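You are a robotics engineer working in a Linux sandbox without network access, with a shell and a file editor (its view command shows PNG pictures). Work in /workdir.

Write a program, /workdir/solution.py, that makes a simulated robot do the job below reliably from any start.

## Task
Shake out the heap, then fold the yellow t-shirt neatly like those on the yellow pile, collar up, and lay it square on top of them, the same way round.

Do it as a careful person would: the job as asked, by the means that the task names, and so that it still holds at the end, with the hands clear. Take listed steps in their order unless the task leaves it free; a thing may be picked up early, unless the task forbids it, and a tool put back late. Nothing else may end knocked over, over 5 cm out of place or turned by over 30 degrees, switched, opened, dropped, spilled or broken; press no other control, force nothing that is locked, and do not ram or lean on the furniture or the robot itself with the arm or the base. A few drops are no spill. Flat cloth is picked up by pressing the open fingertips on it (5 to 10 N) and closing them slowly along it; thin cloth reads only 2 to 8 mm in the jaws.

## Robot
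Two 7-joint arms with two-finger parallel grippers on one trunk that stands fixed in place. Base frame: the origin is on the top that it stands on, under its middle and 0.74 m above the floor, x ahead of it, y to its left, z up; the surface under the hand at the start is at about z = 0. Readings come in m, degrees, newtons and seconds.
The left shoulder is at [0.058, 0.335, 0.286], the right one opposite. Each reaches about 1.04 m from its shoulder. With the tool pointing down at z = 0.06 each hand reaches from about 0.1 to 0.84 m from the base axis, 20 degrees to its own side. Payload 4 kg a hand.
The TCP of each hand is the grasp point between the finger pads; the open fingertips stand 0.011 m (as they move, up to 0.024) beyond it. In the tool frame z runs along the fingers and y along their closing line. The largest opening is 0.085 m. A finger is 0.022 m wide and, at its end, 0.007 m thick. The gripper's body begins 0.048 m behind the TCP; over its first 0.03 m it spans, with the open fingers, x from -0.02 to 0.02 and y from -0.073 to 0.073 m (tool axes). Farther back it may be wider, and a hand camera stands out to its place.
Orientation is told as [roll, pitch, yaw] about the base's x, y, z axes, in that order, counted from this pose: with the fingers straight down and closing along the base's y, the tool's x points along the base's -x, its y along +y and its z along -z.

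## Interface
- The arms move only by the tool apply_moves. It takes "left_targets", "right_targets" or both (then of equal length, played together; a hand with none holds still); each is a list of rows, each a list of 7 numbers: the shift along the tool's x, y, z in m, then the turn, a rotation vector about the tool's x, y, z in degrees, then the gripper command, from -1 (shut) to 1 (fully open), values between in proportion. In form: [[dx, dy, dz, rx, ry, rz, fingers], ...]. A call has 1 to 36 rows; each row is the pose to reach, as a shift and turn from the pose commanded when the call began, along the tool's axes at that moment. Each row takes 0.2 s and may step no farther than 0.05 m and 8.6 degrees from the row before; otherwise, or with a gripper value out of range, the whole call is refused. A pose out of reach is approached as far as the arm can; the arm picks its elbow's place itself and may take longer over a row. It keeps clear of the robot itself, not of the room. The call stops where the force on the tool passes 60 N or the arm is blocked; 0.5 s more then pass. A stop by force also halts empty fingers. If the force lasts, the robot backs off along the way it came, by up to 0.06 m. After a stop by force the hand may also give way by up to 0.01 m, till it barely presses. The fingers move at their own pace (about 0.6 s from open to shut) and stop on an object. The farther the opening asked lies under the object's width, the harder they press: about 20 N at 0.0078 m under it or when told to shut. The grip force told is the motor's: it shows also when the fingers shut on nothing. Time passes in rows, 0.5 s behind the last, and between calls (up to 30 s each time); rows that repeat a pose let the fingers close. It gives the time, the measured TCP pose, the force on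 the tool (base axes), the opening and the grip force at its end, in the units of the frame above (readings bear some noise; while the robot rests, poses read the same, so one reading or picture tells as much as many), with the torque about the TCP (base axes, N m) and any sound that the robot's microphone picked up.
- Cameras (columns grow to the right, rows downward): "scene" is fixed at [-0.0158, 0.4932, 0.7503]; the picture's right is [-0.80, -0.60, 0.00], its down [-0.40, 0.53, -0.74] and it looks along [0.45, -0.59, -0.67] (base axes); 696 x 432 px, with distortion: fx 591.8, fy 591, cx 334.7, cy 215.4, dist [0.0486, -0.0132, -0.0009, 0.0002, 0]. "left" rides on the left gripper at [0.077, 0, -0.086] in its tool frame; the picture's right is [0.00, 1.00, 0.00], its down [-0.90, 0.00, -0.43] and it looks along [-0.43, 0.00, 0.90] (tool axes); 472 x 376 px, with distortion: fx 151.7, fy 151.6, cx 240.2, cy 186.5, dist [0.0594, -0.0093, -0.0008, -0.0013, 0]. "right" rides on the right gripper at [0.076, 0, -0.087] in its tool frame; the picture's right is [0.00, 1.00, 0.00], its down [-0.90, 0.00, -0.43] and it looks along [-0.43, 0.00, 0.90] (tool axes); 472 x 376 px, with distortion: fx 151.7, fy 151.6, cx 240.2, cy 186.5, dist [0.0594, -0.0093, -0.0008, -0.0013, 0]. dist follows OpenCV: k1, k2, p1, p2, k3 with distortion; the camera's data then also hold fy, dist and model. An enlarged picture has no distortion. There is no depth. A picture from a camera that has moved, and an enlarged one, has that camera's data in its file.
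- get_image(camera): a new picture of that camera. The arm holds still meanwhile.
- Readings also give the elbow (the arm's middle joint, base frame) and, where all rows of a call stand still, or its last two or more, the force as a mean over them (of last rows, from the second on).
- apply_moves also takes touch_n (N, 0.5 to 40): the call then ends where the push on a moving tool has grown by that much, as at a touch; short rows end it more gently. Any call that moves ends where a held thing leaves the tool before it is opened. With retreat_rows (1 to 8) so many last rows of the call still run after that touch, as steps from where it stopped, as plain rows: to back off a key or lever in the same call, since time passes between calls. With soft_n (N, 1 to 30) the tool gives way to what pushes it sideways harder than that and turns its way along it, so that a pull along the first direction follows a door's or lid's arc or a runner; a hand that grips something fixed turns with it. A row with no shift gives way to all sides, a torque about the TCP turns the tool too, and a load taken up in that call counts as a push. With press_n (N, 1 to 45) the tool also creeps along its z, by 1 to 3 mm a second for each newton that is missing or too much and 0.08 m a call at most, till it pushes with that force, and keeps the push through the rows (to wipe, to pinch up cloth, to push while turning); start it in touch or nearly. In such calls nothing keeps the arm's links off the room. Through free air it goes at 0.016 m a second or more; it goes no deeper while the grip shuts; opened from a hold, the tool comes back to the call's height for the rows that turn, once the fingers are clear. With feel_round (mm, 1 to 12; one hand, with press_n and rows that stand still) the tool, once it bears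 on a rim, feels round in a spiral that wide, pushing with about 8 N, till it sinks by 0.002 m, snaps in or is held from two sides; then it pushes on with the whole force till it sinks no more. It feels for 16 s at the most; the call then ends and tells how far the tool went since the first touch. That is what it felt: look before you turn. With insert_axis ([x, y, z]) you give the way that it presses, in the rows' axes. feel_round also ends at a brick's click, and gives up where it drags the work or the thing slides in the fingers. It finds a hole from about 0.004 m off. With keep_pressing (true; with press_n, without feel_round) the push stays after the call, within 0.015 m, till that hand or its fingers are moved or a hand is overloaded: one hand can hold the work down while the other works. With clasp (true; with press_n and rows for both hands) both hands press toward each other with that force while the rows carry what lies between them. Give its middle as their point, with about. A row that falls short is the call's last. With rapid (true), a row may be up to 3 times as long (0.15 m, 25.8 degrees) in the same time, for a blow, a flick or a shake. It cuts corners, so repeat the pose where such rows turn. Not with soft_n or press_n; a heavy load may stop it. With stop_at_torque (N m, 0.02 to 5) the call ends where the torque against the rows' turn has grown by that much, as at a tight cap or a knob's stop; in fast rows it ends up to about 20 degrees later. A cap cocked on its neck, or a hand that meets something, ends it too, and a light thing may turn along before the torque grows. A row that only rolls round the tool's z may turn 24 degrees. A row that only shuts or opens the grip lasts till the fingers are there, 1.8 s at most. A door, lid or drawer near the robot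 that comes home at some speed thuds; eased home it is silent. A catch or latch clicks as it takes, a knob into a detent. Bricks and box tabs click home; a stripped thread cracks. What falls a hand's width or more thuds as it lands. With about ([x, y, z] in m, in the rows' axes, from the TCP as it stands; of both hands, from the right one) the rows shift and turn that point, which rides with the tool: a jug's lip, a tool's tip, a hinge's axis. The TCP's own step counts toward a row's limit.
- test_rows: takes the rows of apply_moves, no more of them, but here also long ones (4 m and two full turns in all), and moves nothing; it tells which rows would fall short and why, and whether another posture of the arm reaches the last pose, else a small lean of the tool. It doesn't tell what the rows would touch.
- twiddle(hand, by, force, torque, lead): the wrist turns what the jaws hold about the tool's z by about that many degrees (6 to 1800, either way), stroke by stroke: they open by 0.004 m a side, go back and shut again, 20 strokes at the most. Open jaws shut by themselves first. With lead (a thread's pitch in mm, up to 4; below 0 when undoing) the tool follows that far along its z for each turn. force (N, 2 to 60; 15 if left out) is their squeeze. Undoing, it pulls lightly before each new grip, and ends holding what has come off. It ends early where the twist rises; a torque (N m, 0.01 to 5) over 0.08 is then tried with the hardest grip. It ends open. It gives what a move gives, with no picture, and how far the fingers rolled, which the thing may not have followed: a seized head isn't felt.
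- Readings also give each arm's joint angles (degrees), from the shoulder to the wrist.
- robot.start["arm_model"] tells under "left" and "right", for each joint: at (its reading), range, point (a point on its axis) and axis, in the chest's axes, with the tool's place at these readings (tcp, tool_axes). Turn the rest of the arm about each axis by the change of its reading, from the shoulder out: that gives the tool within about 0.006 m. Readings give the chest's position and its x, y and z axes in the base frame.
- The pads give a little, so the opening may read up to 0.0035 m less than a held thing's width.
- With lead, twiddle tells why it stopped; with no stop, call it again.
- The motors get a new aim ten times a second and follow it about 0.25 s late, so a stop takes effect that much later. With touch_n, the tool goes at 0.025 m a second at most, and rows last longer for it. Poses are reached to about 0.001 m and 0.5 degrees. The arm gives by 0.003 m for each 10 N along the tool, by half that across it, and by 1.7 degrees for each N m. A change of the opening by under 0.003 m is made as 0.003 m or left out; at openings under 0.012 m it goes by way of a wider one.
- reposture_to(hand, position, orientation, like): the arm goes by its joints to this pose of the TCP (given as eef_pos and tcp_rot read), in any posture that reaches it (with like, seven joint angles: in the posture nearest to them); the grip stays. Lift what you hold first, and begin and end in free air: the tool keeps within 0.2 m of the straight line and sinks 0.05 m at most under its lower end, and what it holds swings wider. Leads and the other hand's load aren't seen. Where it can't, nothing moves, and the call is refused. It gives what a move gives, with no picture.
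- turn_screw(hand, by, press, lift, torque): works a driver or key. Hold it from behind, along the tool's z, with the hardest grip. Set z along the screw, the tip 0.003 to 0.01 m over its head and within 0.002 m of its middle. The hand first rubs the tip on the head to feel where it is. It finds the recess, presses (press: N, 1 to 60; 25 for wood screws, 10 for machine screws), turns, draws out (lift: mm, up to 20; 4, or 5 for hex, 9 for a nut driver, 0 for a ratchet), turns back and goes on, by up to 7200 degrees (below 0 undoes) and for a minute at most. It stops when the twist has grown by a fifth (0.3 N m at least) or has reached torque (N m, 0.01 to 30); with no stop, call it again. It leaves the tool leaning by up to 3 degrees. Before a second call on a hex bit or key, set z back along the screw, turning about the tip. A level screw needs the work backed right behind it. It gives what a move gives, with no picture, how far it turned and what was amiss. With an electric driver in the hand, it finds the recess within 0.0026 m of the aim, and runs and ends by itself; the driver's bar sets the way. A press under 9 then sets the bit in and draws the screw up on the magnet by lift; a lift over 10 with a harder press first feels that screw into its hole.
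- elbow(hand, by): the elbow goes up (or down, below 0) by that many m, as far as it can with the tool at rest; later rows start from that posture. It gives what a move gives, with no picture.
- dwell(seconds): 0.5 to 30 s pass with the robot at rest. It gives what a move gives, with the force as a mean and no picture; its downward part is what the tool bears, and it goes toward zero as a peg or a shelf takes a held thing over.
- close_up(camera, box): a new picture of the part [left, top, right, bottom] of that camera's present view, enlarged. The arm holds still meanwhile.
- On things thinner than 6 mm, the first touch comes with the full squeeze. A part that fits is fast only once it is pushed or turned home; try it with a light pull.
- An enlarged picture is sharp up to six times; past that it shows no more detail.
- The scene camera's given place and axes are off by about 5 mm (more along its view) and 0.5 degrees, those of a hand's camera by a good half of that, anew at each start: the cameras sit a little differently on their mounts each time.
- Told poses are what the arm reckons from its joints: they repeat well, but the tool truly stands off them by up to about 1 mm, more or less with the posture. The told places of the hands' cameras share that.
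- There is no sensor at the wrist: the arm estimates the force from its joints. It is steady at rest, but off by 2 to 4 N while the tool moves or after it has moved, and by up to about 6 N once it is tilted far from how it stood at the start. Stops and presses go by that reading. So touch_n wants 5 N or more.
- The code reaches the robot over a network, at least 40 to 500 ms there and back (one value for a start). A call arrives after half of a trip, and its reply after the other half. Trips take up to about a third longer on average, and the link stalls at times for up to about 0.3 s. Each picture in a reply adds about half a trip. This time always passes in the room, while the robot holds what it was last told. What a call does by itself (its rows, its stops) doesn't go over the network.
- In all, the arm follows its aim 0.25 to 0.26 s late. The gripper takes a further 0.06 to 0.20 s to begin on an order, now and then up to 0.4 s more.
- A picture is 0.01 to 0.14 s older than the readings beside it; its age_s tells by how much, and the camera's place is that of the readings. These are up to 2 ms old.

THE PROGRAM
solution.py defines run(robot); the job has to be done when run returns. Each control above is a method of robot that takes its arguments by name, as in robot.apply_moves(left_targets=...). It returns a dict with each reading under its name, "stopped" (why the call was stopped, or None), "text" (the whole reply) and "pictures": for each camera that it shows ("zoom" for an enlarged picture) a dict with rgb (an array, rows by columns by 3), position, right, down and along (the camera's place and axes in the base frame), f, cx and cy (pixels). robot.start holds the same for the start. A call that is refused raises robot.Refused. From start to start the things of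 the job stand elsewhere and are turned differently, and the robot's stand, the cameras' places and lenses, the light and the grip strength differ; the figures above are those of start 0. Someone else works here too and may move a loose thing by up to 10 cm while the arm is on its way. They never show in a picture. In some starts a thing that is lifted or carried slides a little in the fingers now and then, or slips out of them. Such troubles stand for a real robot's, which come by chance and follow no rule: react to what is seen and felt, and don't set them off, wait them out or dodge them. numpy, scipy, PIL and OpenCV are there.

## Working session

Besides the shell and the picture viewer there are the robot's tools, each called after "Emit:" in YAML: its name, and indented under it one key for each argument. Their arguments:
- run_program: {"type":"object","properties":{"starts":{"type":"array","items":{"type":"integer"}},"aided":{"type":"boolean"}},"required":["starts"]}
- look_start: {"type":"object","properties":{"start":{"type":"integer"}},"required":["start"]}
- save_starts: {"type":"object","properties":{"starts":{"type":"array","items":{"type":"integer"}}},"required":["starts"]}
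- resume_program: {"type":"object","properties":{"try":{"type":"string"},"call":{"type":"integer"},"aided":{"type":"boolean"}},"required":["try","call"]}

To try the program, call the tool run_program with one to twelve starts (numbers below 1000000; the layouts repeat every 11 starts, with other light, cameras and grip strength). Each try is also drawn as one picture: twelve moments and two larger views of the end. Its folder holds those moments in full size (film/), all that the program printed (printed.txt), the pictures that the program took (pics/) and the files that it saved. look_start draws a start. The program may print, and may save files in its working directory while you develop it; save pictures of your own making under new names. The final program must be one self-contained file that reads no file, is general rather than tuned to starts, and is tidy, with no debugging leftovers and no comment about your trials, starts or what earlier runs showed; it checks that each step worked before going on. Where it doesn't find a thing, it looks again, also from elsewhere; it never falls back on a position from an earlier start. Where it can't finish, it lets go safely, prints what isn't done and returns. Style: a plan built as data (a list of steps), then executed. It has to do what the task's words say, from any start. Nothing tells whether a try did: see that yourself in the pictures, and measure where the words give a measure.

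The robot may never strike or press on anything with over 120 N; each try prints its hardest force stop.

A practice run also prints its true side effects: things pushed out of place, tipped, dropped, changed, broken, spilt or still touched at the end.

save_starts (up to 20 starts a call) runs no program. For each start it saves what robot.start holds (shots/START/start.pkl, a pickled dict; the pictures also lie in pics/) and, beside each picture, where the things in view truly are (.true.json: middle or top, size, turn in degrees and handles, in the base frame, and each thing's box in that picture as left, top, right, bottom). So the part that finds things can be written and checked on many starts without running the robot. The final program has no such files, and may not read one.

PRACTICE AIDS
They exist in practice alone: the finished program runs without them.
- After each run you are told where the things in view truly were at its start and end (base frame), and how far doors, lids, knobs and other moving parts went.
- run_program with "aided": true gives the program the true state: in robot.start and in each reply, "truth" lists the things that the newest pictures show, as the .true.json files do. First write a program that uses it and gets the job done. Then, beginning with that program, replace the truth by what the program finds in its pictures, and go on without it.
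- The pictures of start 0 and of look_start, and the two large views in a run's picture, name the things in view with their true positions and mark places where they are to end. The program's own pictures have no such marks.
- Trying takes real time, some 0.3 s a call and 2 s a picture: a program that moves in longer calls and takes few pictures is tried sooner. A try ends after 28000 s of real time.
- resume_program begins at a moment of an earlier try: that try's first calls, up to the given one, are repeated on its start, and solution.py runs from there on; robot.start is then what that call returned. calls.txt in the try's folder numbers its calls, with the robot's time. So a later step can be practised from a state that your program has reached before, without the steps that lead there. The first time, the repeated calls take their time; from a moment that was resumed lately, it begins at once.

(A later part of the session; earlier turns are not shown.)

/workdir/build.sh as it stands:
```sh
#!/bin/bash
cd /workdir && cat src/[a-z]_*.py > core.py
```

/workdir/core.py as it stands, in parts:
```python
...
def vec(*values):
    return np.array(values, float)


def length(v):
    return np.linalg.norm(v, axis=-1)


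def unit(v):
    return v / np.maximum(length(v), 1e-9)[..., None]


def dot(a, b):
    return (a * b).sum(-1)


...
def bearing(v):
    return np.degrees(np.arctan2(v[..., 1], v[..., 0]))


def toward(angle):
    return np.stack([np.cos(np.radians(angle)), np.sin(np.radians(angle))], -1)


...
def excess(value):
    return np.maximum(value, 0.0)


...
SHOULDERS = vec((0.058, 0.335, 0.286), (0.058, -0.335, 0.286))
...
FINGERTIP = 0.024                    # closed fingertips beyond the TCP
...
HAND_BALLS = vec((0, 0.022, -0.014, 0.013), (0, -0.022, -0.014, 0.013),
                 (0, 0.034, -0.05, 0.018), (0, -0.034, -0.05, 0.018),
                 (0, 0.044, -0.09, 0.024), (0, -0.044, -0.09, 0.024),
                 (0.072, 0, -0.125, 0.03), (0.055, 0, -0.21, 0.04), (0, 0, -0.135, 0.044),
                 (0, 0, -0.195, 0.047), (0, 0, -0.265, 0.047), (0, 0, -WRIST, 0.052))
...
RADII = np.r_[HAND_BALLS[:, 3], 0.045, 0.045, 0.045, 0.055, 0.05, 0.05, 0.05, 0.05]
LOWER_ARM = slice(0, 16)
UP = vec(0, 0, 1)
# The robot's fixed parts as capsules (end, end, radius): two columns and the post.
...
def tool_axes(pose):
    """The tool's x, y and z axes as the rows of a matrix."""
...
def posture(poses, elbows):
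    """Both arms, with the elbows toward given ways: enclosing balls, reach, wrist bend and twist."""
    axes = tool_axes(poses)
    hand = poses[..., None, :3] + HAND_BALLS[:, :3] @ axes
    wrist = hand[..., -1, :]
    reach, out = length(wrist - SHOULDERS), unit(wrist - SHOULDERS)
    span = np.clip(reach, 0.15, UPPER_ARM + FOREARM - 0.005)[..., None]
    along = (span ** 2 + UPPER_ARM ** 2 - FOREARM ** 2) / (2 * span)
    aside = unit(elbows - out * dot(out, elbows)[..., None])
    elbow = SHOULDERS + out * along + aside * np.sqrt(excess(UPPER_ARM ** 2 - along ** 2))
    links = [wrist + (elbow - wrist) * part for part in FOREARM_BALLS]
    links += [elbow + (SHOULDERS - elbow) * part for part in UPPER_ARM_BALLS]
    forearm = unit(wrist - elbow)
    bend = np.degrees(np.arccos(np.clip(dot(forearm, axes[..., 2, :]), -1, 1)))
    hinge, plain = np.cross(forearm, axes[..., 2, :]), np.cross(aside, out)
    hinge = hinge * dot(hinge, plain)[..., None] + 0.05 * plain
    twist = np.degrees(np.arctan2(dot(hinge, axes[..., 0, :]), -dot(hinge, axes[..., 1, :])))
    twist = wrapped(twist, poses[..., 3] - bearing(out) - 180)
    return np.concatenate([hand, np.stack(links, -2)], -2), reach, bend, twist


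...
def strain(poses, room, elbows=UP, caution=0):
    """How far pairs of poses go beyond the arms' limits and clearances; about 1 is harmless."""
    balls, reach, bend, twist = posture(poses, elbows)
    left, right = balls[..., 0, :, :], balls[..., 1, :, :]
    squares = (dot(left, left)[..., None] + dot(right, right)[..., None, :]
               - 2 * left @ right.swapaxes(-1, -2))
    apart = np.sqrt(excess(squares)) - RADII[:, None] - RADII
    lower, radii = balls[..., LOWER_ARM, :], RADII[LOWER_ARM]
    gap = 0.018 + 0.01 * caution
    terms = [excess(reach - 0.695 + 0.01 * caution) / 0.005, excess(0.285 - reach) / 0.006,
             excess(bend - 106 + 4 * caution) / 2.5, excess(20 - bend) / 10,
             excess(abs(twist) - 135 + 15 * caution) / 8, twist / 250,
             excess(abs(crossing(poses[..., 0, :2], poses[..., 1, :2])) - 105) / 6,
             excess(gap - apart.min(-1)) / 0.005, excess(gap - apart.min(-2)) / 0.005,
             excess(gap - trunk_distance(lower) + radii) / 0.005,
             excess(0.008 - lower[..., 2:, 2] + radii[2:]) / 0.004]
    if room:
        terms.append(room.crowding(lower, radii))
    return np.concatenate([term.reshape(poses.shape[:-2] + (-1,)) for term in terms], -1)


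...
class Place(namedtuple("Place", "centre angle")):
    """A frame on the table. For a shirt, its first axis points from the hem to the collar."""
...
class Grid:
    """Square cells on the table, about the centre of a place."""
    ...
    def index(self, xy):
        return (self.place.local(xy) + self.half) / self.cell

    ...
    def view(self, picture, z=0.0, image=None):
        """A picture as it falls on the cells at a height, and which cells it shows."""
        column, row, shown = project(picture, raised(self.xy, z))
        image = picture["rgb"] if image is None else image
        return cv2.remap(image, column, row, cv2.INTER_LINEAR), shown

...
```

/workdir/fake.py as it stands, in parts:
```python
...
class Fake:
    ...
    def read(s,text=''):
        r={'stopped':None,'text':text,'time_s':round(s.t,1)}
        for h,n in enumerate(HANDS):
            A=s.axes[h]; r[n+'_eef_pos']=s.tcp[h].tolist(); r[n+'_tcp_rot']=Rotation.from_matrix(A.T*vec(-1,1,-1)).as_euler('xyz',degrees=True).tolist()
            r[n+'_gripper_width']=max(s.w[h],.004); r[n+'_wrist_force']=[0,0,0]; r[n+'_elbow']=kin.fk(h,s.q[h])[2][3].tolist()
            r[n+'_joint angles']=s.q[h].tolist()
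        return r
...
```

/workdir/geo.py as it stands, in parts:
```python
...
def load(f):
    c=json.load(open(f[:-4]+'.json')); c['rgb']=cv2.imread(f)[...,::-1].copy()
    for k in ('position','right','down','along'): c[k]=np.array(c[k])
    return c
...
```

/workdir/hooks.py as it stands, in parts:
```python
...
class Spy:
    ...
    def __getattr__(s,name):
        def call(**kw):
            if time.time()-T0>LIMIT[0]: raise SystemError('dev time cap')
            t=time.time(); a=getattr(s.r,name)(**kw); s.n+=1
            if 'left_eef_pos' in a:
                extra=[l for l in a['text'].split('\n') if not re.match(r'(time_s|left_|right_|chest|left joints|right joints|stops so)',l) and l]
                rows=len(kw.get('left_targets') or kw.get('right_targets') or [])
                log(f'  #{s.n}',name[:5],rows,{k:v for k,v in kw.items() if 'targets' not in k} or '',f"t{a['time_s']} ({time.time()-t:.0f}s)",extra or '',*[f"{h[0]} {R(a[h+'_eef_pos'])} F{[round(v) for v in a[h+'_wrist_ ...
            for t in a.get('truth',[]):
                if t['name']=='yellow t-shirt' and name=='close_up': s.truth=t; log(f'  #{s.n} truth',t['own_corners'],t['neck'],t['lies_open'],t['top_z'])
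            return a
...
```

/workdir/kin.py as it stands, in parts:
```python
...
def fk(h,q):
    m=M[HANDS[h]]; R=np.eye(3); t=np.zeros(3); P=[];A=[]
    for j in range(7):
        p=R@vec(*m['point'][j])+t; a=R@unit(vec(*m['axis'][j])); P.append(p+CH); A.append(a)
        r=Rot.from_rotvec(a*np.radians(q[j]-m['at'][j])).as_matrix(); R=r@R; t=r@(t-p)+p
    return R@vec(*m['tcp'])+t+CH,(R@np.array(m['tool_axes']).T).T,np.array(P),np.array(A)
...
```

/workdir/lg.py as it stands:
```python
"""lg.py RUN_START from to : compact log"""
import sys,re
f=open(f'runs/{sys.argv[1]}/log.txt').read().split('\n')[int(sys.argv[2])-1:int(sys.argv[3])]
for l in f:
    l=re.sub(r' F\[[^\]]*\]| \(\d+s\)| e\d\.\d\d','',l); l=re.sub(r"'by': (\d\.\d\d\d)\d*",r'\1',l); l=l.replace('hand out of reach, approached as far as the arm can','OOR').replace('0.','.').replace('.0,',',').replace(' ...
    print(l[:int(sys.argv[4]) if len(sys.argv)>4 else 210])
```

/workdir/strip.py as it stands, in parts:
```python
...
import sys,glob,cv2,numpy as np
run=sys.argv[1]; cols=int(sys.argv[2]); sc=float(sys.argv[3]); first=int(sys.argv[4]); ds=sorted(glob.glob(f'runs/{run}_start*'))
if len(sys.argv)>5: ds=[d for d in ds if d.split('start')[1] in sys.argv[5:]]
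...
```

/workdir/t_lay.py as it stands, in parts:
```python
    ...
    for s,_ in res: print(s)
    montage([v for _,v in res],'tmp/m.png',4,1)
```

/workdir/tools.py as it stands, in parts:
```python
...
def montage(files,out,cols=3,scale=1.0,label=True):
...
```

```bash
cd /workdir; sed -i "s/.replace('0.','.').replace('.0,',',').replace(', ',',')/.replace(', ',','); l=re.sub(r'(?<![\\\\d.])0\\\\.','.',l); l=re.sub(r'(\\\\d)\\\\.0(?=[,\\\\]])',r'\\\\1',l)/" lg.py; python3 lg.py 019_start60 56 215 | grep -E '^  #[0-9]+ (appl|repos|elbow)|^> ' | sed -E 's/ w[.0-9]+//g' | awk 'NR<8 || /repos/ || (NR>62 && NR<96)' | cut -c1-150; grep -c repos runs/019_start*/log.txt; grep -c ' elbow ' runs/019_start*/log.txt
```

```text
  #39 apply 1  t51.7  l [.27,.38,.404] J[-15,-14,-1,100,0,93,14] | r [.241,-.25,.344] J[-118,18,-151,112,9,84,-10] |
  #40 repos 0 {'hand': 'right','position': [.2407,-.2499,.3435],'orientation': [.2,.0,-155],'like': [25.283293214634682,.0,.0,112,.0,90,-.283293214634
> take [[.292,-.233]] (None,.055,0,.033,.600,0) (1.394,(1),(None)) 
  #43 apply 7  t79.4  l [.27,.38,.404] J[-15,-14,-1,100,0,93,13] | r [.293,-.233,.065] J[18,24,-6,138,6,21,-6] |
  #44 apply 11  t82.5  l [.27,.38,.404] J[-15,-14,-1,100,0,93,13] | r [.296,-.237,.064] J[16,24,-6,138,7,21,-5] |
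  #45 apply 16  t86.7  l [.27,.379,.404] J[-15,-14,-2,100,0,93,12] | r [.478,-.013,.473] J[30,28,-17,40,9,105,-4] |
  #46 apply 7 {'rapid': True} t90.1  l [.27,.379,.404] J[-15,-14,-2,100,0,93,12] | r [.477,-.013,.474] J[30,28,-16,40,9,105,-4] |
  #65 repos 0 {'hand': 'left','position': [.3296,.0518,.4542],'orientation': [6.4,10,167.5],'like': [46.36001905040135,.0,.0,77.3,.0,90,-33.2995131560
  #99 apply 1  t221.2  l [.305,.321,.32] J[14,-14,5,116,-174,-71,176] | r [.417,-.117,.355] J[45,6,10,93,6,70,-28] |
  #100 apply 2  t222.5  l [.287,.349,.362] J[26,-16,20,109,-172,-83,176] | r [.428,-.091,.405] J[44,8,11,81,1,79,-27] |
  #101 apply 2  t223.7  l [.271,.38,.404] J[35,-18,31,101,-170,-95,176] | r [.438,-.064,.454] J[43,12,11,67,-3,89,-29] |
  #102 elbow 0 {'hand': 'left',.008} t224.8  l [.27,.38,.405] J[35,-18,31,101,-170,-95,176] | r [.438,-.065,.455] J[43,12,11,67,-3,89,-29] |
  #103 apply 1  t225.9  l [.27,.38,.404] J[37,-19,33,101,-170,-95,174] | r [.436,-.064,.454] J[43,12,11,68,-2,89,-29] |
> next_lay P([.459,-.039],-182) None 
> take [[.624,-.176],[.63,.084]] ([.999,-.043],.036,0,.000,.600,7) (6.317,(1,0),(267.532,267.532)) 
  #106 elbow 0 {'hand': 'left',.010} t228.7  l [.27,.38,.404] J[37,-18,33,101,-170,-95,174] | r [.437,-.064,.454] J[43,12,11,68,-2,89,-29] |
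  #107 apply 1  t230.5  l [.27,.38,.404] J[40,-19,34,101,-169,-95,174] | r [.437,-.064,.454] J[43,12,11,68,-2,89,-29] |
  #108 elbow 0 {'hand': 'left',.011} t231.7  l [.27,.38,.404] J[40,-19,34,101,-169,-95,174] | r [.437,-.064,.454] J[43,12,11,68,-2,89,-29] |
  #109 apply 2  t232.9  l [.318,.342,.372] J[53,-13,44,102,-172,-88,160] | r [.462,-.078,.417] J[39,14,11,71,-4,85,-14] |
  #110 elbow 0 {'hand': 'left',.007} t234.4  l [.318,.343,.373] J[46,-12,39,102,-173,-87,162] | r [.462,-.078,.417] J[39,14,11,71,-4,85,-15] |
  #111 apply 2  t236.0  l [.365,.306,.342] J[77,-5,69,102,-175,-80,150] | r [.488,-.093,.379] J[35,17,10,73,-4,81,-1] |
  #112 apply 2  t237.9  l [.413,.269,.31] J[129,-16,107,99,-165,-76,125] | r [.514,-.106,.342] J[31,21,8,74,-4,77,12] |
  #113 elbow 0 {'hand': 'left',.010} t239.3  l [.412,.269,.31] J[135,-12,118,99,-170,-75,131] | r [.514,-.106,.342] J[31,21,8,74,-4,77,12] |
  #114 apply 2  t241.4  l [.46,.233,.279] J[152,-22,126,95,-163,-73,110] | r [.539,-.12,.304] J[27,25,7,75,-4,74,24] |
  #115 elbow 0 {'hand': 'left',.011} t242.9  l [.46,.233,.279] J[158,-19,137,94,-168,-72,115] | r [.539,-.12,.304] J[27,25,7,75,-4,74,24] |
  #116 apply 2  t244.3  l [.507,.196,.247] J[164,-30,133,88,-158,-72,94] | r [.565,-.134,.267] J[24,30,5,74,-3,72,36] |
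  #117 elbow 0 {'hand': 'left',.016} t245.9  l [.507,.196,.248] J[172,-27,148,88,-166,-70,102] | r [.564,-.134,.267] J[24,30,5,74,-3,72,36] |
  #118 apply 2  t247.3  l [.554,.158,.216] J[174,-38,140,79,-157,-72,82] | r [.59,-.149,.228] J[20,36,3,71,-2,71,48] |
  #119 elbow 0 {'hand': 'left',.016} t248.6  l [.554,.158,.216] J[175,-37,142,79,-158,-71,83] | r [.59,-.149,.229] J[20,35,3,71,-2,70,48] |
  #120 apply 2  t250.0  l [.602,.121,.185] J[175,-50,129,68,-143,-77,63] | r [.616,-.162,.192] J[17,41,0,68,0,70,59] |
  #121 elbow 0 {'hand': 'left',.036} t251.2 ['left OOR: row 1'] l [.602,.121,.186] J[175,-50,129,68,-143,-77,63] | r [.616,-.162,.192] J[17,41,0,68,0,
  #122 apply 2  t253.9 ['left OOR: row 2 (row 2: joint 1 at its end (1 is at the shoulder); short by .016 m and 2.0 degrees)'] l [.639,.092,.161] J[17
  #123 elbow 0 {'hand': 'left',.130} t255.0 ['left OOR: row 1'] l [.639,.093,.161] J[175,-72,92,58,-108,-97,43] | r [.642,-.177,.155] J[14,47,-2,63,2,
  #124 elbow 0 {'hand': 'left',.130} t256.2 ['left OOR: row 1'] l [.639,.093,.161] J[175,-72,92,58,-108,-97,43] | r [.642,-.177,.154] J[14,47,-2,63,2,
  #125 apply 2  t257.4  l [.643,.086,.095] J[175,-77,95,61,-104,-92,39] | r [.642,-.178,.091] J[14,51,-2,68,3,62,70] |
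  #126 elbow 0 {'hand': 'left',.141} t258.6 ['left OOR: row 1'] l [.643,.087,.095] J[175,-77,95,61,-104,-92,39] | r [.642,-.178,.091] J[14,51,-2,68,3,
  #127 apply 2  t259.8 ['left OOR: row 2 (row 2: joint 1 at its end (1 is at the shoulder); short by .033 m and 1.0 degrees)'] l [.646,.087,.061] J[17
  #128 elbow 0 {'hand': 'left',.165} t261.1 ['left OOR: row 1'] l [.646,.087,.061] J[175,-80,95,62,-101,-90,37] | r [.642,-.177,.029] J[13,56,-2,70,3,
  #129 elbow 0 {'hand': 'left',.146} t262.3 ['left OOR: row 1'] l [.646,.087,.061] J[175,-80,95,62,-101,-90,37] | r [.642,-.177,.029] J[13,56,-2,70,3,
  #130 apply 1  t263.3  l [.649,.083,.03] J[174,-83,95,63,-100,-86,38] | r [.642,-.177,.029] J[13,56,-3,70,3,54,71] |
  #131 apply 11 {'press_n': 7} t266.4  l [.64,.083,.026] J[173,-83,95,66,-100,-85,35] | r [.632,-.176,.027] J[13,55,-3,73,3,52,71] |
runs/019_start55/log.txt:1
runs/019_start56/log.txt:1
runs/019_start57/log.txt:0
runs/019_start58/log.txt:0
runs/019_start59/log.txt:0
runs/019_start60/log.txt:3
runs/019_start61/log.txt:1
runs/019_start62/log.txt:2
runs/019_start63/log.txt:0
runs/019_start64/log.txt:2
runs/019_start65/log.txt:0
runs/019_start55/log.txt:8
runs/019_start56/log.txt:1
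runs/019_start57/log.txt:1
runs/019_start58/log.txt:2
runs/019_start59/log.txt:9
runs/019_start60/log.txt:110
runs/019_start61/log.txt:14
runs/019_start62/log.txt:6
runs/019_start63/log.txt:13
runs/019_start64/log.txt:15
runs/019_start65/log.txt:6
```

```bash
cd /workdir; for k in 55 56 60 61 62 64; do n=$(grep -n repos runs/019_start$k/log.txt | cut -d: -f1); for i in $n; do echo "-- $k:$i"; python3 lg.py 019_start$k $((i-3)) $i 600 | grep -E '^  #' | tail -2 | sed -E "s/ w[.0-9]+//g; s/'position.*'like'/like/; s/(\.[0-9])[0-9]{6,}/\1/g" | cut -c1-200; done; done; python3 lg.py 019_start60 125 178 | grep -E '^  #[0-9]+ (appl|repos|elbow)|^> |strain' | sed -E 's/ w[.0-9]+//g' | cut -c1-130
```

```text
-- 55:288
  #183 apply 1  t444.6  l [.343,.051,.453] J[-6,8,-60,76,9,88,-8] | r [.269,-.379,.404] J[20,-16,22,101,6,94,1] |
  #184 repos 0 {'hand': 'left',like: [44.9,.0,.0,76.2,.0,90,-.5]} t448.2  l [.343,.051,.452] J[42,3,-3,78,0,87,0] | r [.269,-.379,.404] J[20,-16,22,101,6,94,1] |
-- 56:103
  #80 apply 2  t190.9  l [.355,.143,.474] J[-12,12,-59,68,11,105,-44] | r [.27,-.38,.404] J[66,-28,43,101,18,99,-23] |
  #81 repos 0 {'hand': 'left',like: [32.9,.0,.0,68.1,.0,90,-33.7]} t194.5  l [.355,.143,.473] J[30,6,-3,70,1,104,-34] | r [.27,-.38,.404] J[66,-28,43,101,18,99,-23] |
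-- 60:58
  #39 apply 1  t51.7  l [.27,.38,.404] J[-15,-14,-1,100,0,93,14] | r [.241,-.25,.344] J[-118,18,-151,112,9,84,-10] |
  #40 repos 0 {'hand': 'right',like: [25.2,.0,.0,112,.0,90,-.2]} t59.0  l [.27,.38,.404] J[-15,-14,-1,100,0,93,14] | r [.241,-.25,.344] J[14,-16,-7,112,-2,83,5] |
-- 60:97
  #64 apply 1  t131.9  l [.33,.052,.454] J[-13,8,-68,77,9,88,-40] | r [.27,-.38,.404] J[-20,-14,-4,100,-1,93,15] |
  #65 repos 0 {'hand': 'left',like: [46.3,.0,.0,77.3,.0,90,-33.2]} t135.8  l [.33,.052,.454] J[35,2,-12,78,1,88,-33] | r [.27,-.38,.404] J[-20,-14,-4,100,-1,93,15] |
-- 60:542
  #299 apply 1  t515.6  l [.448,.072,.454] J[175,-16,127,68,-165,-90,170] | r [.27,-.38,.404] J[19,-16,22,101,6,94,2] |
  #300 repos 0 {'hand': 'left',like: [34.0,.0,.0,67.7,.0,90,-.3]} t527.4  l [.448,.072,.453] J[40,12,9,67,-2,89,2] | r [.27,-.38,.404] J[19,-16,22,101,6,94,2] |
-- 61:248
  #160 apply 16  t408.7  l [.271,.38,.403] J[14,-15,19,100,5,94,6] | r [.281,-.04,.474] J[12,14,-57,65,12,106,-99] |
  #161 repos 0 {'hand': 'right',like: [52.5,.0,.0,65.4,.0,90,-86.4]} t412.3  l [.271,.38,.403] J[14,-15,19,100,5,94,6] | r [.282,-.04,.474] J[50,8,-2,66,0,105,-87] |
-- 62:13
  #18 apply 5  t25.1  l [.316,.274,.343] J[-56,-10,-55,104,-8,82,16] | r [.27,-.38,.404] J[-6,-13,5,100,2,94,11] |
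  #19 repos 0 {'hand': 'left',like: [13.0,.0,.0,104.2,.0,90,.4]} t29.2  l [.316,.274,.343] J[11,-6,-1,106,0,81,2] | r [.27,-.38,.404] J[-6,-13,5,100,2,94,11] |
-- 62:91
  #72 apply 11  t203.0  l [.27,.38,.404] J[13,-15,18,101,5,94,4] | r [.287,-.101,.474] J[-4,6,-57,72,6,104,28] |
  #73 repos 0 {'hand': 'right',like: [45.6,.0,.0,71.9,.0,90,33.6]} t206.6  l [.27,.38,.404] J[13,-15,18,101,5,94,4] | r [.288,-.101,.474] J[42,3,-3,73,0,104,34] |
-- 64:88
  #67 apply 1  t167.3  l [.323,.172,.475] J[-30,4,-65,74,4,104,-37] | r [.27,-.38,.404] J[20,-16,23,101,6,94,2] |
  #68 repos 0 {'hand': 'left',like: [31.6,.0,.0,73.9,.0,90,-34.2]} t171.1  l [.324,.172,.474] J[1,2,-31,74,1,104,-34] | r [.27,-.38,.404] J[20,-16,23,101,6,94,2] |
-- 64:116
  #85 apply 1  t210.1  l [.323,.172,.474] J[-38,8,-80,74,8,105,-42] | r [.271,-.38,.404] J[22,-16,24,101,6,94,2] |
  #86 repos 0 {'hand': 'left',like: [31.9,.0,.0,73.9,.0,90,-33.9]} t214.6  l [.323,.172,.474] J[7,1,-25,75,1,104,-34] | r [.271,-.38,.404] J[22,-16,24,101,6,94,2] |
  #85 apply 2  t189.6  l [.52,.199,.38] J[43,27,49,65,-20,96,19] | r [.52,-.22,.381] J[33,24,34,66,-13,94,13] |
  #86 apply 2  t190.8  l [.52,.206,.38] J[43,27,50,66,-20,96,20] | r [.52,-.227,.382] J[32,23,34,66,-13,94,14] |
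  #87 apply 7 {'rapid': True} t193.8  l [.519,.206,.379] J[43,27,51,66,-21,96,21] | r [.52,-.228,.381] J[33,23,35,67,-13,94,15] |
  #88 apply 17  t198.3  l [.387,.194,.035] J[66,39,31,139,-45,-7,20] | r [.385,-.215,.035] J[64,39,34,140,-22,-3,-1] |
  #89 apply 3  t200.4  l [.39,.208,.038] J[62,38,30,140,-43,-8,21] | r [.388,-.229,.038] J[61,38,34,140,-20,-4,1] |
  #90 elbow 0 {'hand': 'left',.011} t202.3  l [.39,.208,.038] J[56,36,21,140,-61,-13,39] | r [.389,-.229,.038] J[61,38,34,140,-20,
  #91 elbow 0 {'hand': 'right',.016} t205.0  l [.39,.208,.038] J[56,36,21,140,-61,-13,39] | r [.389,-.229,.038] J[51,35,20,140,-65
  #92 apply 2  t208.2  l [.376,.2,.079] J[34,28,-13,138,-100,-30,77] | r [.374,-.221,.08] J[84,39,65,140,-64,16,47] |
  #93 elbow 0 {'hand': 'right',.056} t213.6  l [.376,.2,.079] J[34,28,-13,138,-100,-30,77] | r [.374,-.221,.08] J[62,27,30,139,51,
  #94 apply 3  t215.1  l [.374,.2,.136] J[27,17,-19,134,-122,-35,102] | r [.374,-.221,.136] J[53,15,17,135,40,26,-56] |
> look [.57,-.01] .290 .005 P([.237,.143],-22) 
  #95 apply 2  t216.6  l [.358,.231,.194] J[2,5,-36,131,-146,-40,133] | r [.385,-.195,.203] J[47,7,11,124,23,41,-39] |
  #96 apply 2  t218.0  l [.34,.26,.236] J[-6,-5,-30,127,-168,-47,161] | r [.396,-.17,.253] J[46,5,10,115,16,51,-32] |
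  #97 apply 2  t219.2  l [.322,.29,.279] J[0,-11,-14,122,-174,-58,172] | r [.407,-.142,.305] J[45,4,10,104,11,60,-30] |
  #98 apply 1  t220.2  l [.313,.306,.3] J[6,-12,-6,119,-175,-65,175] | r [.411,-.131,.328] J[45,5,10,99,8,65,-28] |
  #99 apply 1  t221.2  l [.305,.321,.32] J[14,-14,5,116,-174,-71,176] | r [.417,-.117,.355] J[45,6,10,93,6,70,-28] |
  #100 apply 2  t222.5  l [.287,.349,.362] J[26,-16,20,109,-172,-83,176] | r [.428,-.091,.405] J[44,8,11,81,1,79,-27] |
  #101 apply 2  t223.7  l [.271,.38,.404] J[35,-18,31,101,-170,-95,176] | r [.438,-.064,.454] J[43,12,11,67,-3,89,-29] |
  #102 elbow 0 {'hand': 'left',.008} t224.8  l [.27,.38,.405] J[35,-18,31,101,-170,-95,176] | r [.438,-.065,.455] J[43,12,11,67,-3
  #103 apply 1  t225.9  l [.27,.38,.404] J[37,-19,33,101,-170,-95,174] | r [.436,-.064,.454] J[43,12,11,68,-2,89,-29] |
> next_lay P([.459,-.039],-182) None 
> take [[.624,-.176],[.63,.084]] ([.999,-.043],.036,0,.000,.600,7) (6.317,(1,0),(267.532,267.532)) 
  #106 elbow 0 {'hand': 'left',.010} t228.7  l [.27,.38,.404] J[37,-18,33,101,-170,-95,174] | r [.437,-.064,.454] J[43,12,11,68,-2
  #107 apply 1  t230.5  l [.27,.38,.404] J[40,-19,34,101,-169,-95,174] | r [.437,-.064,.454] J[43,12,11,68,-2,89,-29] |
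  #108 elbow 0 {'hand': 'left',.011} t231.7  l [.27,.38,.404] J[40,-19,34,101,-169,-95,174] | r [.437,-.064,.454] J[43,12,11,68,-2
  #109 apply 2  t232.9  l [.318,.342,.372] J[53,-13,44,102,-172,-88,160] | r [.462,-.078,.417] J[39,14,11,71,-4,85,-14] |
  #110 elbow 0 {'hand': 'left',.007} t234.4  l [.318,.343,.373] J[46,-12,39,102,-173,-87,162] | r [.462,-.078,.417] J[39,14,11,71,
  #111 apply 2  t236.0  l [.365,.306,.342] J[77,-5,69,102,-175,-80,150] | r [.488,-.093,.379] J[35,17,10,73,-4,81,-1] |
  #112 apply 2  t237.9  l [.413,.269,.31] J[129,-16,107,99,-165,-76,125] | r [.514,-.106,.342] J[31,21,8,74,-4,77,12] |
  #113 elbow 0 {'hand': 'left',.010} t239.3  l [.412,.269,.31] J[135,-12,118,99,-170,-75,131] | r [.514,-.106,.342] J[31,21,8,74,-
```

```bash
cd /workdir; cat tools.py | head -20; cat > hemlaid.py <<'E'
"""hemlaid.py RUN... : looks that follow a hem lay, in the shirt's frame"""
import sys,glob,pickle,re
from core import *
from tools import montage
ims=[]
for run in sys.argv[1:]:
  for d in sorted(glob.glob(f'runs/{run}_start*')):
    n=0; after=False
    for l in open(d+'/log.txt'):
        if l.startswith('> next_lay'): after=True
        if l.startswith('< look'):
            n+=1
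            if after:
                after=False; pic,target,radius,z,t=pickle.load(open(f'{d}/o{n:02d}.pkl','rb'))
                c=np.array(t['own_corners']); hem=c[:2,:2].mean(0); a=bearing(vec(*t['neck'][:2])-hem); p=Place(hem+toward(a)*.195,a)
                g=Grid(p,.25,.002); im=np.ascontiguousarray(g.view(pic,.005)[0][::-1,::-1,::-1])
                for q in c[2:]: cv2.circle(im,tuple(int(250-v) for v in g.index(q[:2])[::-1]),3,(0,200,0),1)
                cv2.putText(im,f"{d.split('start')[1]}.{n} {t['lies_open']} {t['top_z']}",(2,12),0,.42,(255,255,255),1); ims.append(im)
print(len(ims)); montage(ims[:int(__import__('os').environ.get('N',24))],'tmp/m.png',6,1)
E
python3 hemlaid.py 019
```

```text
import sys, cv2, numpy as np, glob
def montage(files,out,cols=3,scale=1.0,label=True):
    ims=[cv2.imread(f) if isinstance(f,str) else f for f in files]
    ims=[cv2.resize(i,None,fx=scale,fy=scale,interpolation=cv2.INTER_AREA if scale<1 else cv2.INTER_CUBIC) for i in ims]
    H=max(i.shape[0] for i in ims); W=max(i.shape[1] for i in ims)
    rows=(len(ims)+cols-1)//cols
    g=np.zeros((rows*H,min(cols,len(ims))*W,3),np.uint8)
    for k,i in enumerate(ims):
        y,x=k//cols*H,k%cols*W
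        g[y:y+i.shape[0],x:x+i.shape[1]]=i
        if label and isinstance(files[k],str):
            p=files[k].split('/'); t=p[-1][:-4]
            if label=='run': t=[q for q in p if 'start' in q][0]+' '+t
            cv2.putText(g,t,(x+3,y+13),0,0.45,(0,0,0),3); cv2.putText(g,t,(x+3,y+13),0,0.45,(255,255,255),1)
    cv2.imwrite(out,g)
if __name__=='__main__':
    out,cols,scale=sys.argv[1],int(sys.argv[2]),float(sys.argv[3])
    fs=sys.argv[4:]
    montage(fs,out,cols,scale,'run' if len({f.split('/')[1] for f in fs})>1 and fs[0].startswith('runs') else True)
58
```

View /workdir/tmp/m.png

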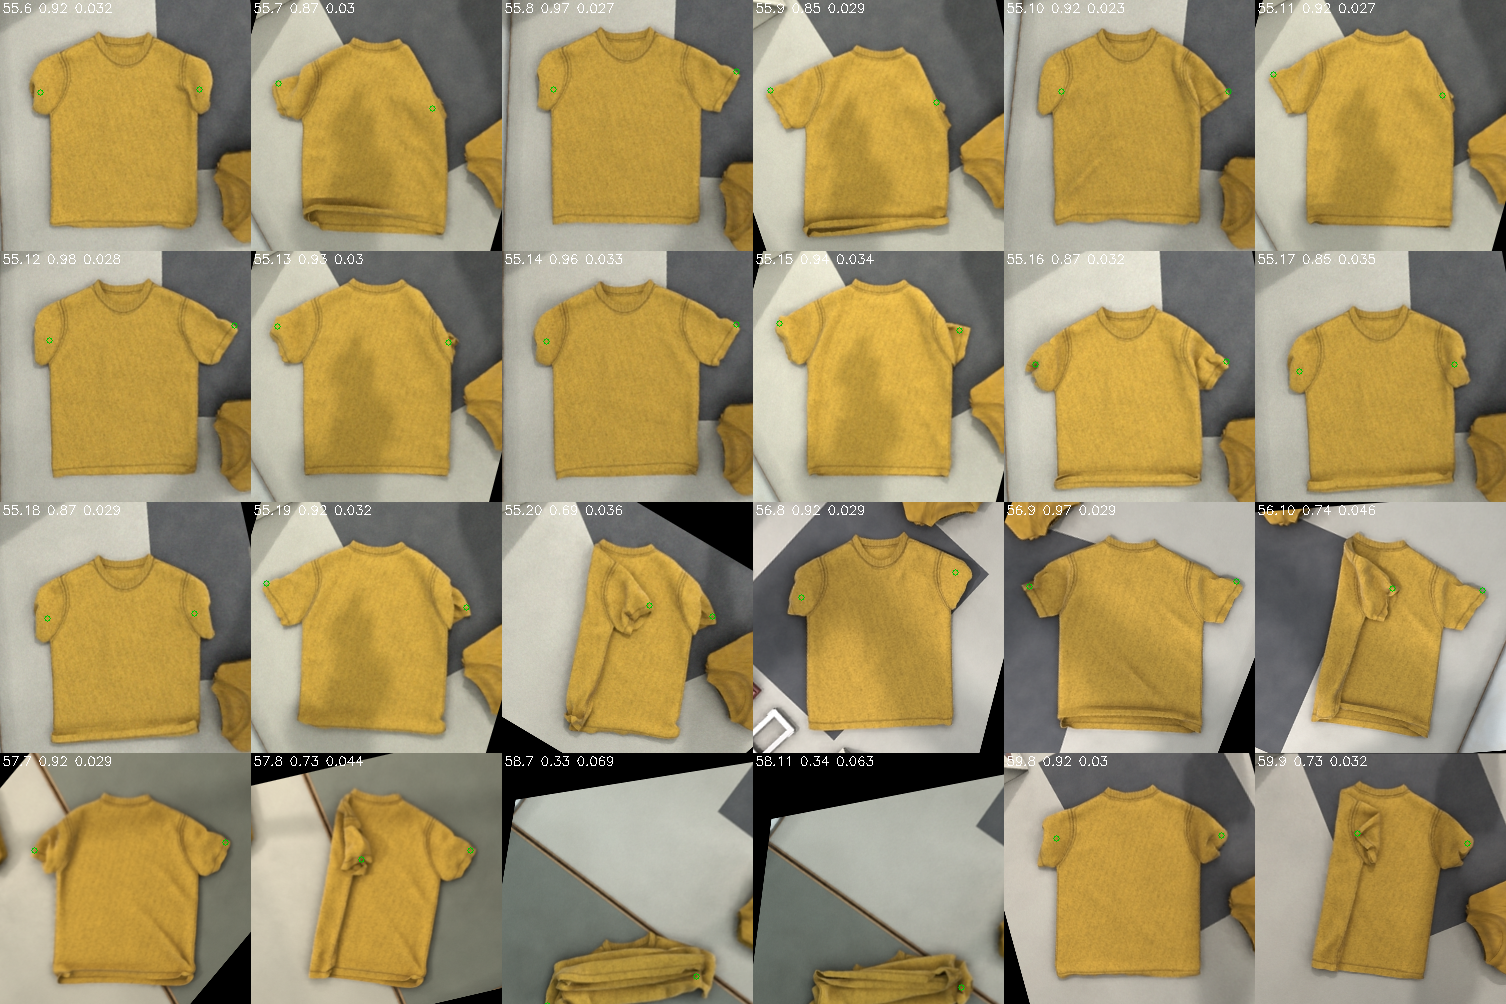

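```bash
cd /workdir; cat > t_w.py <<'E'
import sys,re
for k in sys.argv[1:]:
    n=0; after=False; out=[]
    for l in open(f'runs/019_start{k}/log.txt'):
        if l.startswith('> next_lay'): after=True
        if l.startswith('< next_lay'): nl=l[11:].strip()
        if l.startswith('> take'): tk=l
        if 'press_n' in l and after: w=re.findall(r' w([\d.]+)',l)
        if l.startswith('< stretch'): st=l.split()[-1]
        if l.startswith('< look'):
            n+=1
            if after: after=False; print(k,n,w,st,nl)
E
python3 t_w.py 55 56 57 59; python3 lg.py 019_start55 105 150 | grep -E '^  #[0-9]+ appl|^> |^< |strain' | sed -E 's/ J\[[^]]*\]//g' | cut -c1-150 | head -40
```

```text
55 6 ['0.0036', '0.0031'] 0.266 (155.642,P([0.53, 0.02],270),(0,1),False)
55 7 ['0.0031', '0.0028'] 0.269 (56.374,P([0.46, -0.03],240),(0,1),True)
55 8 ['0.0025', '0.0017'] 0.267 (86.813,P([0.53, 0.02],270),(1,0),True)
55 9 ['0.0036', '0.0025'] 0.265 (55.561,P([0.46, -0.03],240),(0,1),True)
55 10 ['0.0048', '0.0045'] 0.268 (78.361,P([0.53, 0.02],270),(1,0),True)
55 11 ['0.0048', '0.0028'] 0.266 (55.249,P([0.46, -0.03],240),(0,1),True)
55 12 ['0.0028', '0.0028'] 0.266 (84.248,P([0.53, 0.02],270),(1,0),True)
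55 13 ['0.0036', '0.0028'] 0.270 (55.759,P([0.46, -0.03],240),(0,1),True)
55 14 ['0.0025', '0.0025'] 0.266 (83.530,P([0.53, 0.02],270),(1,0),True)
55 15 ['0.0031', '0.0028'] 0.270 (55.763,P([0.46, -0.03],240),(0,1),True)
55 16 ['0.0056', '0.0059'] 0.272 (85.842,P([0.53, 0.02],270),(1,0),True)
55 17 ['0.0053', '0.0056'] 0.265 (78.081,P([0.53, 0.02],270),(0,1),False)
55 18 ['0.0059', '0.0039'] 0.268 (77.615,P([0.53, 0.02],270),(0,1),False)
55 19 ['0.0048', '0.0048'] 0.270 (56.518,P([0.46, -0.03],240),(0,1),True)
55 20 ['0.0048', '0.0025'] 0.270 (60.320,P([0.46, -0.03],240),(1,0),False)
56 8 ['0.0032', '0.0032'] 0.264 (143.427,P([0.36, 0.19],135),(1,0),False)
56 9 ['0.0024', '0.0036'] 0.274 (141.148,P([0.51, 0.28],105),(1,0),True)
56 10 ['0.0032', '0.0036'] 0.274 (100.403,P([0.34, 0.18],150),(1,0),False)
57 7 ['0.0047', '0.0028'] 0.268 (46.633,P([0.49, 0.12],105),(0,1),True)
57 8 ['0.0031', '0.0028'] 0.268 (25.464,P([0.49, 0.12],105),(1,0),False)
59 8 ['0.0053', '0.0032'] 0.264 (52.589,P([0.4, -0.05],240),(1,0),False)
59 9 ['0.0023', '0.0044'] 0.264 (30.863,P([0.4, -0.05],240),(1,0),False)
  #76 apply 12  t168.9  l [.27,.378,.405] w.03 | r [.398,-.067,.455] w.03 |
< look O([.533,.034],.1138,True)
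< find_hem P([.53,.028],-93)
< neckline_contrast .074278355
< face_of 1
> next_lay P([.53,.028],-93) 1 
< next_lay (56.374,P([.46,-.03],240),(0,1),True)
> take [[.668,.189],[.409,.205]] ([.048,.999],.036,0,.000,.600,7) (23.290,(0,1),(-2.730,177.270)) 
  #79 apply 7  t172.0  l [.371,.335,.342] w.0361 | r [.402,.005,.38] w.0361 |
  #80 apply 7  t174.2  l [.471,.292,.278] w.0361 | r [.405,.078,.306] w.0361 |
  #82 apply 13  t179.5  l [.666,.206,.029] w.0361 | r [.411,.224,.029] w.0361 |
  #83 apply 11 {'press_n': 7} t182.4  l [.668,.198,.027] w.0031 | r [.411,.215,.026] w.0028 |
< take [[.672,.199],[.411,.215]]
  #84 apply 33  t189.8  l [.349,.03,.448] w.0031 | r [.568,-.094,.448] w.0025 |
> stretch .275 
  #85 apply 2  t190.8  l [.345,.032,.449] w.0031 | r [.572,-.097,.448] w.0025 |
  #86 apply 2  t191.9  l [.34,.035,.448] w.0031 | r [.577,-.099,.448] w.0025 |
< stretch .269
  #87 apply 7 {'rapid': True} t195.4  l [.34,.035,.449] w.0031 | r [.576,-.099,.448] w.0025 |
  #88 apply 19  t200.7  l [.44,.206,.033] w.0031 | r [.664,.065,.035] w.0025 |
  #89 apply 3  t202.7  l [.435,.195,.039] w.03 | r [.663,.062,.035] w.0305 |
  #90 apply 4  t204.2  l [.444,.212,.136] w.03 | r [.652,.066,.133] w.0305 |
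> look [.447,-.053] .290 .005 P([.254,.16],8) 
  #91 apply 22  t209.5  l [.348,.058,.44] w.03 | r [.285,-.357,.394] w.0305 |
  #92 apply 1  t210.5  l [.342,.051,.453] w.03 | r [.27,-.379,.404] w.0305 |
< look O([.499,-.012],.1050,True)
< find_hem P([.483,-.017],-120)
> next_lay P([.483,-.017],-120) None 
< next_lay (86.813,P([.53,.02],270),(1,0),True)
> take [[.673,.052],[.456,.196]] ([.5,.866],.036,0,.000,.600,7) (17.217,(1,0),(330.000,150.000)) 
  #95 apply 24  t217.5  l [.465,.211,.071] w.0361 | r [.678,.068,.071] w.0364 |
  #96 apply 1  t218.5  l [.466,.212,.03] w.0361 | r [.676,.07,.03] w.0364 |
  #97 apply 11 {'press_n': 7} t221.9  l [.461,.202,.027] w.0025 | r [.673,.062,.029] w.0017 |
< take [[.679,.059],[.461,.202]]
  #98 apply 29  t228.5  l [.64,.055,.449] w.0025 | r [.409,-.014,.449] w.0017 |
  #100 apply 3  t232.4  l [.647,.027,.452] w.0025 | r [.404,.02,.455] w.0017 |
> stretch .275 
```

```bash
cd /workdir; n=$(grep -n 'STEP fold in one' runs/019_start59/log.txt | cut -d: -f1); python3 lg.py 019_start59 $((n-6)) 400 | grep -E '^  #[0-9]+ (appl|truth)|^> take|^< |strain|==' | sed -E 's/ J\[[^]]*\]//g' | cut -c1-150; python3 - <<'E'
import kin
from core import *
q=[[39,37,-18,40,28,86,-47],[40,7,-8,78,4,96,-46]]
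def pose(h):
    tcp,ax,P,A=kin.fk(h,q[h]); p=np.zeros(6); p[:3]=tcp+FINGERTIP*ax[2]; p[4:]=unit(ax[2,:2])*np.degrees(np.arccos(-ax[2,2])); p[3]=bearing(tool_axes(p)[:2]@ax[0]*vec(1,-1)); return p,P[3]-SHOULDERS[h]
ps=np.array([pose(h)[0] for h in (0,1)]); el=np.array([pose(h)[1] for h in (0,1)]); print(ps.round(2))
b=posture(ps,el)[0]; d=length(b[0][:,None]-b[1])-RADII[:,None]-RADII; i=np.unravel_index(d.argmin(),d.shape); print(d.min(),i,b[0][i[0]],b[1][i[1]])
E
```

```text
< neckline_contrast .008228302
< face_of 0
< next_lay (30.863,P([.4,-.05],240),(1,0),False)
< suits True
== STEP fold in one side t 226.2
< cuff_of [.55,-.166]
> take [[.594,.047],[.524,-.151]] ([.864,-.504],.036,0,.000,.600,7) (1.206,(0,1),(239.725,239.725)) 
  #103 apply 16  t231.0  l [.61,.038,.03] w.0363 | r [.54,-.16,.029] w.0359 |
  #104 apply 11 {'press_n': 7} t233.9  l [.603,.042,.026] w.0023 | r [.533,-.155,.026] w.0044 |
< take [[.603,.042],[.533,-.155]]
  #105 apply 11  t237.1  l [.522,.089,.027] w.0023 | r [.384,-.07,.027] w.0044 |
  #106 apply 3  t238.3  l [.532,.083,.036] w.0304 | r [.395,-.076,.036] w.0304 |
  #107 apply 4  t239.9  l [.51,.097,.128] w.0304 | r [.375,-.065,.13] w.0304 |
  #108 apply 3  t241.3  l [.481,.139,.179] w.0304 | r [.377,-.067,.188] w.0304 |
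  #111 apply 2  t248.0  l [.45,.174,.212] w.0304 | r [.379,-.069,.226] w.0304 |
  #113 apply 8  t254.8  l [.27,.38,.404] w.0304 | r [.394,-.084,.452] w.0304 |
  #115 truth [[.385,.193,.002],[.543,.11,.018],[.399,-.129,.021],[.202,-.028,.001]] [.324,-.195,.002] .73 .032
< look O([.385,-.02],.0851,True)
== STEP fold in the other side t 254.8
< cuff_of [.202,-.014]
> take [[.393,.164],[.228,-.029]] ([-.864,.504],.036,0,.000,.600,7) (.944,(0,1),(239.725,239.725)) 
  #116 apply 12  t258.9  l [.378,.174,.029] w.0363 | r [.212,-.022,.029] w.0363 |
  #117 apply 11 {'press_n': 7} t261.8  l [.387,.169,.026] w.0023 | r [.221,-.026,.026] w.004 |
< take [[.387,.168],[.221,-.026]]
  #118 apply 10  t264.4  l [.461,.125,.029] w.0023 | r [.373,-.116,.03] w.004 |
  #119 apply 3  t265.7  l [.45,.132,.038] w.0304 | r [.363,-.109,.038] w.03 |
  #120 apply 4  t267.3  l [.471,.119,.13] w.0304 | r [.384,-.121,.13] w.03 |
  #121 apply 11  t270.6  l [.27,.381,.404] w.0304 | r [.349,-.055,.452] w.03 |
  #123 truth [[.462,.149,.01],[.539,.113,.018],[.405,-.132,.02],[.345,-.114,.023]] [.326,-.196,.002] .55 .034
< look O([.413,-.03],.0644,True)
== STEP fold the hem up to the collar t 270.6
> take [[.544,.063],[.431,.128]] ([.504,.864],.040,0,.000,.600,7) (3.564,(1,0),(149.725,149.725)) 
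  #124 apply 14  t274.7  l [.439,.147,.028] w.0403 | r [.558,.078,.03] w.0399 |
  #125 apply 11 {'press_n': 7} t277.5  l [.434,.137,.028] w.0044 | r [.552,.069,.029] w.0071 |
< take [[.549,.071],[.436,.136]]
  #126 apply 19  t282.1  l [.266,-.152,.039] w.0044 | r [.382,-.227,.038] w.0067 |
  #127 apply 3  t283.3  l [.272,-.141,.046] w.0304 | r [.388,-.216,.046] w.03 |
  #128 apply 4  t284.8  l [.264,-.155,.142] w.0304 | r [.384,-.239,.139] w.03 |
== STEP find the pile again t 284.8
  #129 apply 10  t287.6  l [.13,.178,.316] w.0304 | r [.27,-.379,.404] w.03 |
  #131 truth [[.253,-.172,.002],[.333,-.239,.002],[.405,-.131,.016],[.347,-.113,.016]] [.328,-.193,.002] .3 .036
< look O([.173,.152],.0310,True)
< neckline_contrast .049764633
< neckline_contrast .012136459
< neckline_contrast .010066032
< neckline_contrast .012593746
< as_pile P([.175,.152],4)
== STEP lay the shirt on the pile t 287.6
  #132 apply 8  t291.2  l [.31,-.11,.344] w.0304 | r [.271,-.38,.404] w.03 |
  #134 truth [[.253,-.172,.002],[.333,-.239,.002],[.405,-.131,.016],[.347,-.113,.016]] [.328,-.193,.002] .3 .036
< look O([.358,-.124],.0360,True)
> take [[.385,-.203],[.273,-.138]] ([-.504,-.864],.054,18,.000,.250,7) (19.944,(1,0),(329.725,149.725)) 
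  #135 apply 21  t297.7  l [.248,-.164,.093] w.0544 | r [.37,-.232,.096] w.054 |
  #136 apply 3  t300.4  l [.245,-.16,.034] w.0544 | r [.368,-.232,.038] w.054 |
  #137 apply 11 {'press_n': 7} t303.7  l [.25,-.157,.027] w.0053 | r [.372,-.224,.028] w.0063 |
< take [[.375,-.217],[.264,-.159]]
  #138 apply 27  t310.0  l [.09,.211,.233] w.0044 | r [.106,.08,.224] w.0048 |
  #139 apply 10  t312.7  l [.251,.222,.084] w.0044 | r [.267,.093,.078] w.0053 |
  #140 apply 3  t314.0  l [.233,.224,.092] w.0403 | r [.255,.094,.093] w.0399 |
  #141 apply 4  t315.5  l [.25,.227,.188] w.0403 | r [.284,.09,.178] w.0399 |
  #142 apply 14  t319.0  l [.271,.379,.405] w.0403 | r [.163,.104,.344] w.0399 |
  #144 truth [[.269,.226,.059],[.281,.139,.051],[.242,.059,.039],[.22,.078,.05]] [.276,.04,.002] .27 .093
< look O([.188,.14],.0351,True)
[[ 5.8000e-01 -8.0000e-02  4.0000e-01  1.7770e+02  2.4540e+01 -2.9100e+00]
 [ 3.2000e-01 -8.0000e-02  4.0000e-01 -1.7843e+02  1.6000e+00 -2.7200e+00]]
0.017041457818838986 (np.int64(12), np.int64(7)) [ 0.39946724 -0.00459526  0.6807828 ] [ 0.36562207 -0.06945206  0.60964518]
```

```bash
cd /workdir; export OMP_NUM_THREADS=1 OPENBLAS_NUM_THREADS=1; cp -r src tmp/src_019; python3 - <<'E'
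import re
p='src/b_arms.py'; s=open(p).read()
s=s.replace('''    """Both arms, with the elbows toward given ways: enclosing balls, reach, wrist bend and twist."""''','''    """Both arms, with the elbows toward given ways: enclosing balls, reach, and the wrist's
    bend, its margin against flipping over and its twist."""''')
s=s.replace('''    hinge = hinge * dot(hinge, plain)[..., None] + 0.05 * plain
''','''    margin = np.degrees(np.arctan2(dot(hinge, plain), dot(forearm, axes[..., 2, :]))
                        + 0.6 * abs(dot(plain, axes[..., 2, :])))
    hinge = hinge * dot(hinge, plain)[..., None] + 0.05 * plain
''')
s=s.replace("-2)], -2), reach, bend, twist","-2)], -2), reach, bend, margin, twist")
s=s.replace("balls, reach, bend, twist = posture","balls, reach, bend, margin, twist = posture")
s=s.replace("excess(20 - bend) / 10,","excess(18 - margin) / 5,")
s=s.replace("    apart = np.sqrt(excess(squares)) - RADII[:, None] - RADII\n","    apart = np.sqrt(excess(squares)) - SHY_RADII[:, None] - SHY_RADII\n")
s=s.replace("LOWER_ARM = slice(0, 16)\n","SHY_RADII = RADII + 0.022 * (np.arange(len(RADII)) >= len(HAND_BALLS))   # toward the other arm\nLOWER_ARM = slice(0, 16)\n")
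open(p,'w').write(s)
E
./build.sh; python3 - <<'E'
from core import *
for lean in (-30,0,20,40):
    p=np.array([[.39,.2,.012,180,lean,0],[.39,-.2,.012,180,lean,0]]); print(lean,[np.round(v,2) for v in posture(p,UP)[1:]])
E
time python3 t_lay.py
```

```text
-30 [array([0.52, 0.52]), array([66.58, 66.58]), array([70.86, 70.86]), array([ 10.1, -10.1])]
0 [array([0.36, 0.36]), array([23.04, 23.04]), array([23.04, 23.04]), array([ 22.13, -22.13])]
20 [array([0.26, 0.26]), array([16.09, 16.09]), array([-6.17, -6.17]), array([ 8.76, -8.76])]
40 [array([0.18, 0.18]), array([63.11, 63.11]), array([-42.17, -42.17]), array([ 26.05, -26.05])]
0 15s n18 zone [ 0.48 -0.02] 30 cramp 7 tips 7 | o0 116 [0.53 0.02] 270 face0 cr5 hem7 [101, 2, 11, 4] | o1 76 [ 0.46 -0.03] 240 face0 cr11 hem11 [2, 1, 7, 44]
1 17s n18 zone [0.37 0.18] 135 cramp 9 tips 1 | o0 143 [0.39 0.22] 120 face0 cr10 hem38 [2, 5, 13, 121] | o1 75 [0.36 0.18] 135 face0 cr11 hem7 [16, 5, 21, 16]
2 16s n18 zone [0.48 0.15] 315 cramp 0 tips 3 | o0 32 [0.49 0.12] 105 face0 cr1 hem13 [3, 1, 6, 9] | o1 24 [0.49 0.12] 105 face0 cr1 hem5 [3, 1, 6, 9]
3 14s n18 zone [0.5  0.19] 315 cramp 0 tips 3 | o0 57 [0.46 0.09] 270 face0 cr0 hem11 [4, 1, 7, 34] | o1 27 [0.48 0.07] 135 face0 cr2 hem10 [2, 6, 5, 3]
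4 14s n18 zone [ 0.46 -0.01] 30 cramp 1 tips 6 | o0 51 [0.46 0.05] 270 face0 cr0 hem6 [3, 1, 7, 34] | o1 35 [ 0.4  -0.05] 240 face0 cr0 hem3 [3, 1, 6, 21]
5 14s n18 zone [ 0.52 -0.01] 180 cramp 1 tips 6 | o0 79 [0.51 0.02] 270 face0 cr4 hem6 [23, 4, 10, 44] | o1 43 [ 0.43 -0.06] 240 face0 cr5 hem4 [2, 1, 5, 25]
6 16s n18 zone [ 0.45 -0.05] 105 cramp 35 tips 4 | o0 127 [ 0.22 -0.09] 255 face0 cr28 hem6 [4, 29, 24, 36] | o1 117 [ 0.36 -0.08] 210 face0 cr13 hem2 [25, 1, 14, 62]
7 16s n18 zone [ 0.34 -0.02] 195 cramp 7 tips 9 | o0 86 [ 0.3  -0.03] 75 face0 cr14 hem11 [21, 5, 5, 29] | o1 64 [ 0.36 -0.04] 120 face0 cr16 hem6 [1, 6, 10, 26]
8 18s n18 zone [ 0.38 -0.05] 120 cramp 8 tips 3 | o0 94 [ 0.3  -0.05] 75 face0 cr21 hem21 [16, 7, 9, 21] | o1 58 [0.46 0.01] 225 face0 cr12 hem12 [7, 1, 12, 14]
9 18s n18 zone [0.34 0.2 ] 150 cramp 2 tips 3 | o0 118 [0.41 0.24] 120 face0 cr1 hem54 [3, 17, 11, 32] | o1 53 [0.34 0.2 ] 150 face0 cr2 hem8 [2, 9, 16, 17]
10 20s n18 zone [ 0.23 -0.09] 255 cramp 12 tips 21 | o0 85 [ 0.26 -0.07] 255 face0 cr15 hem8 [3, 20, 12, 27] | o1 114 [ 0.4  -0.07] 195 face0 cr8 hem4 [23, 1, 11, 68]
real	1m48.734s
user	3m10.696s
sys	0m0.326s
```

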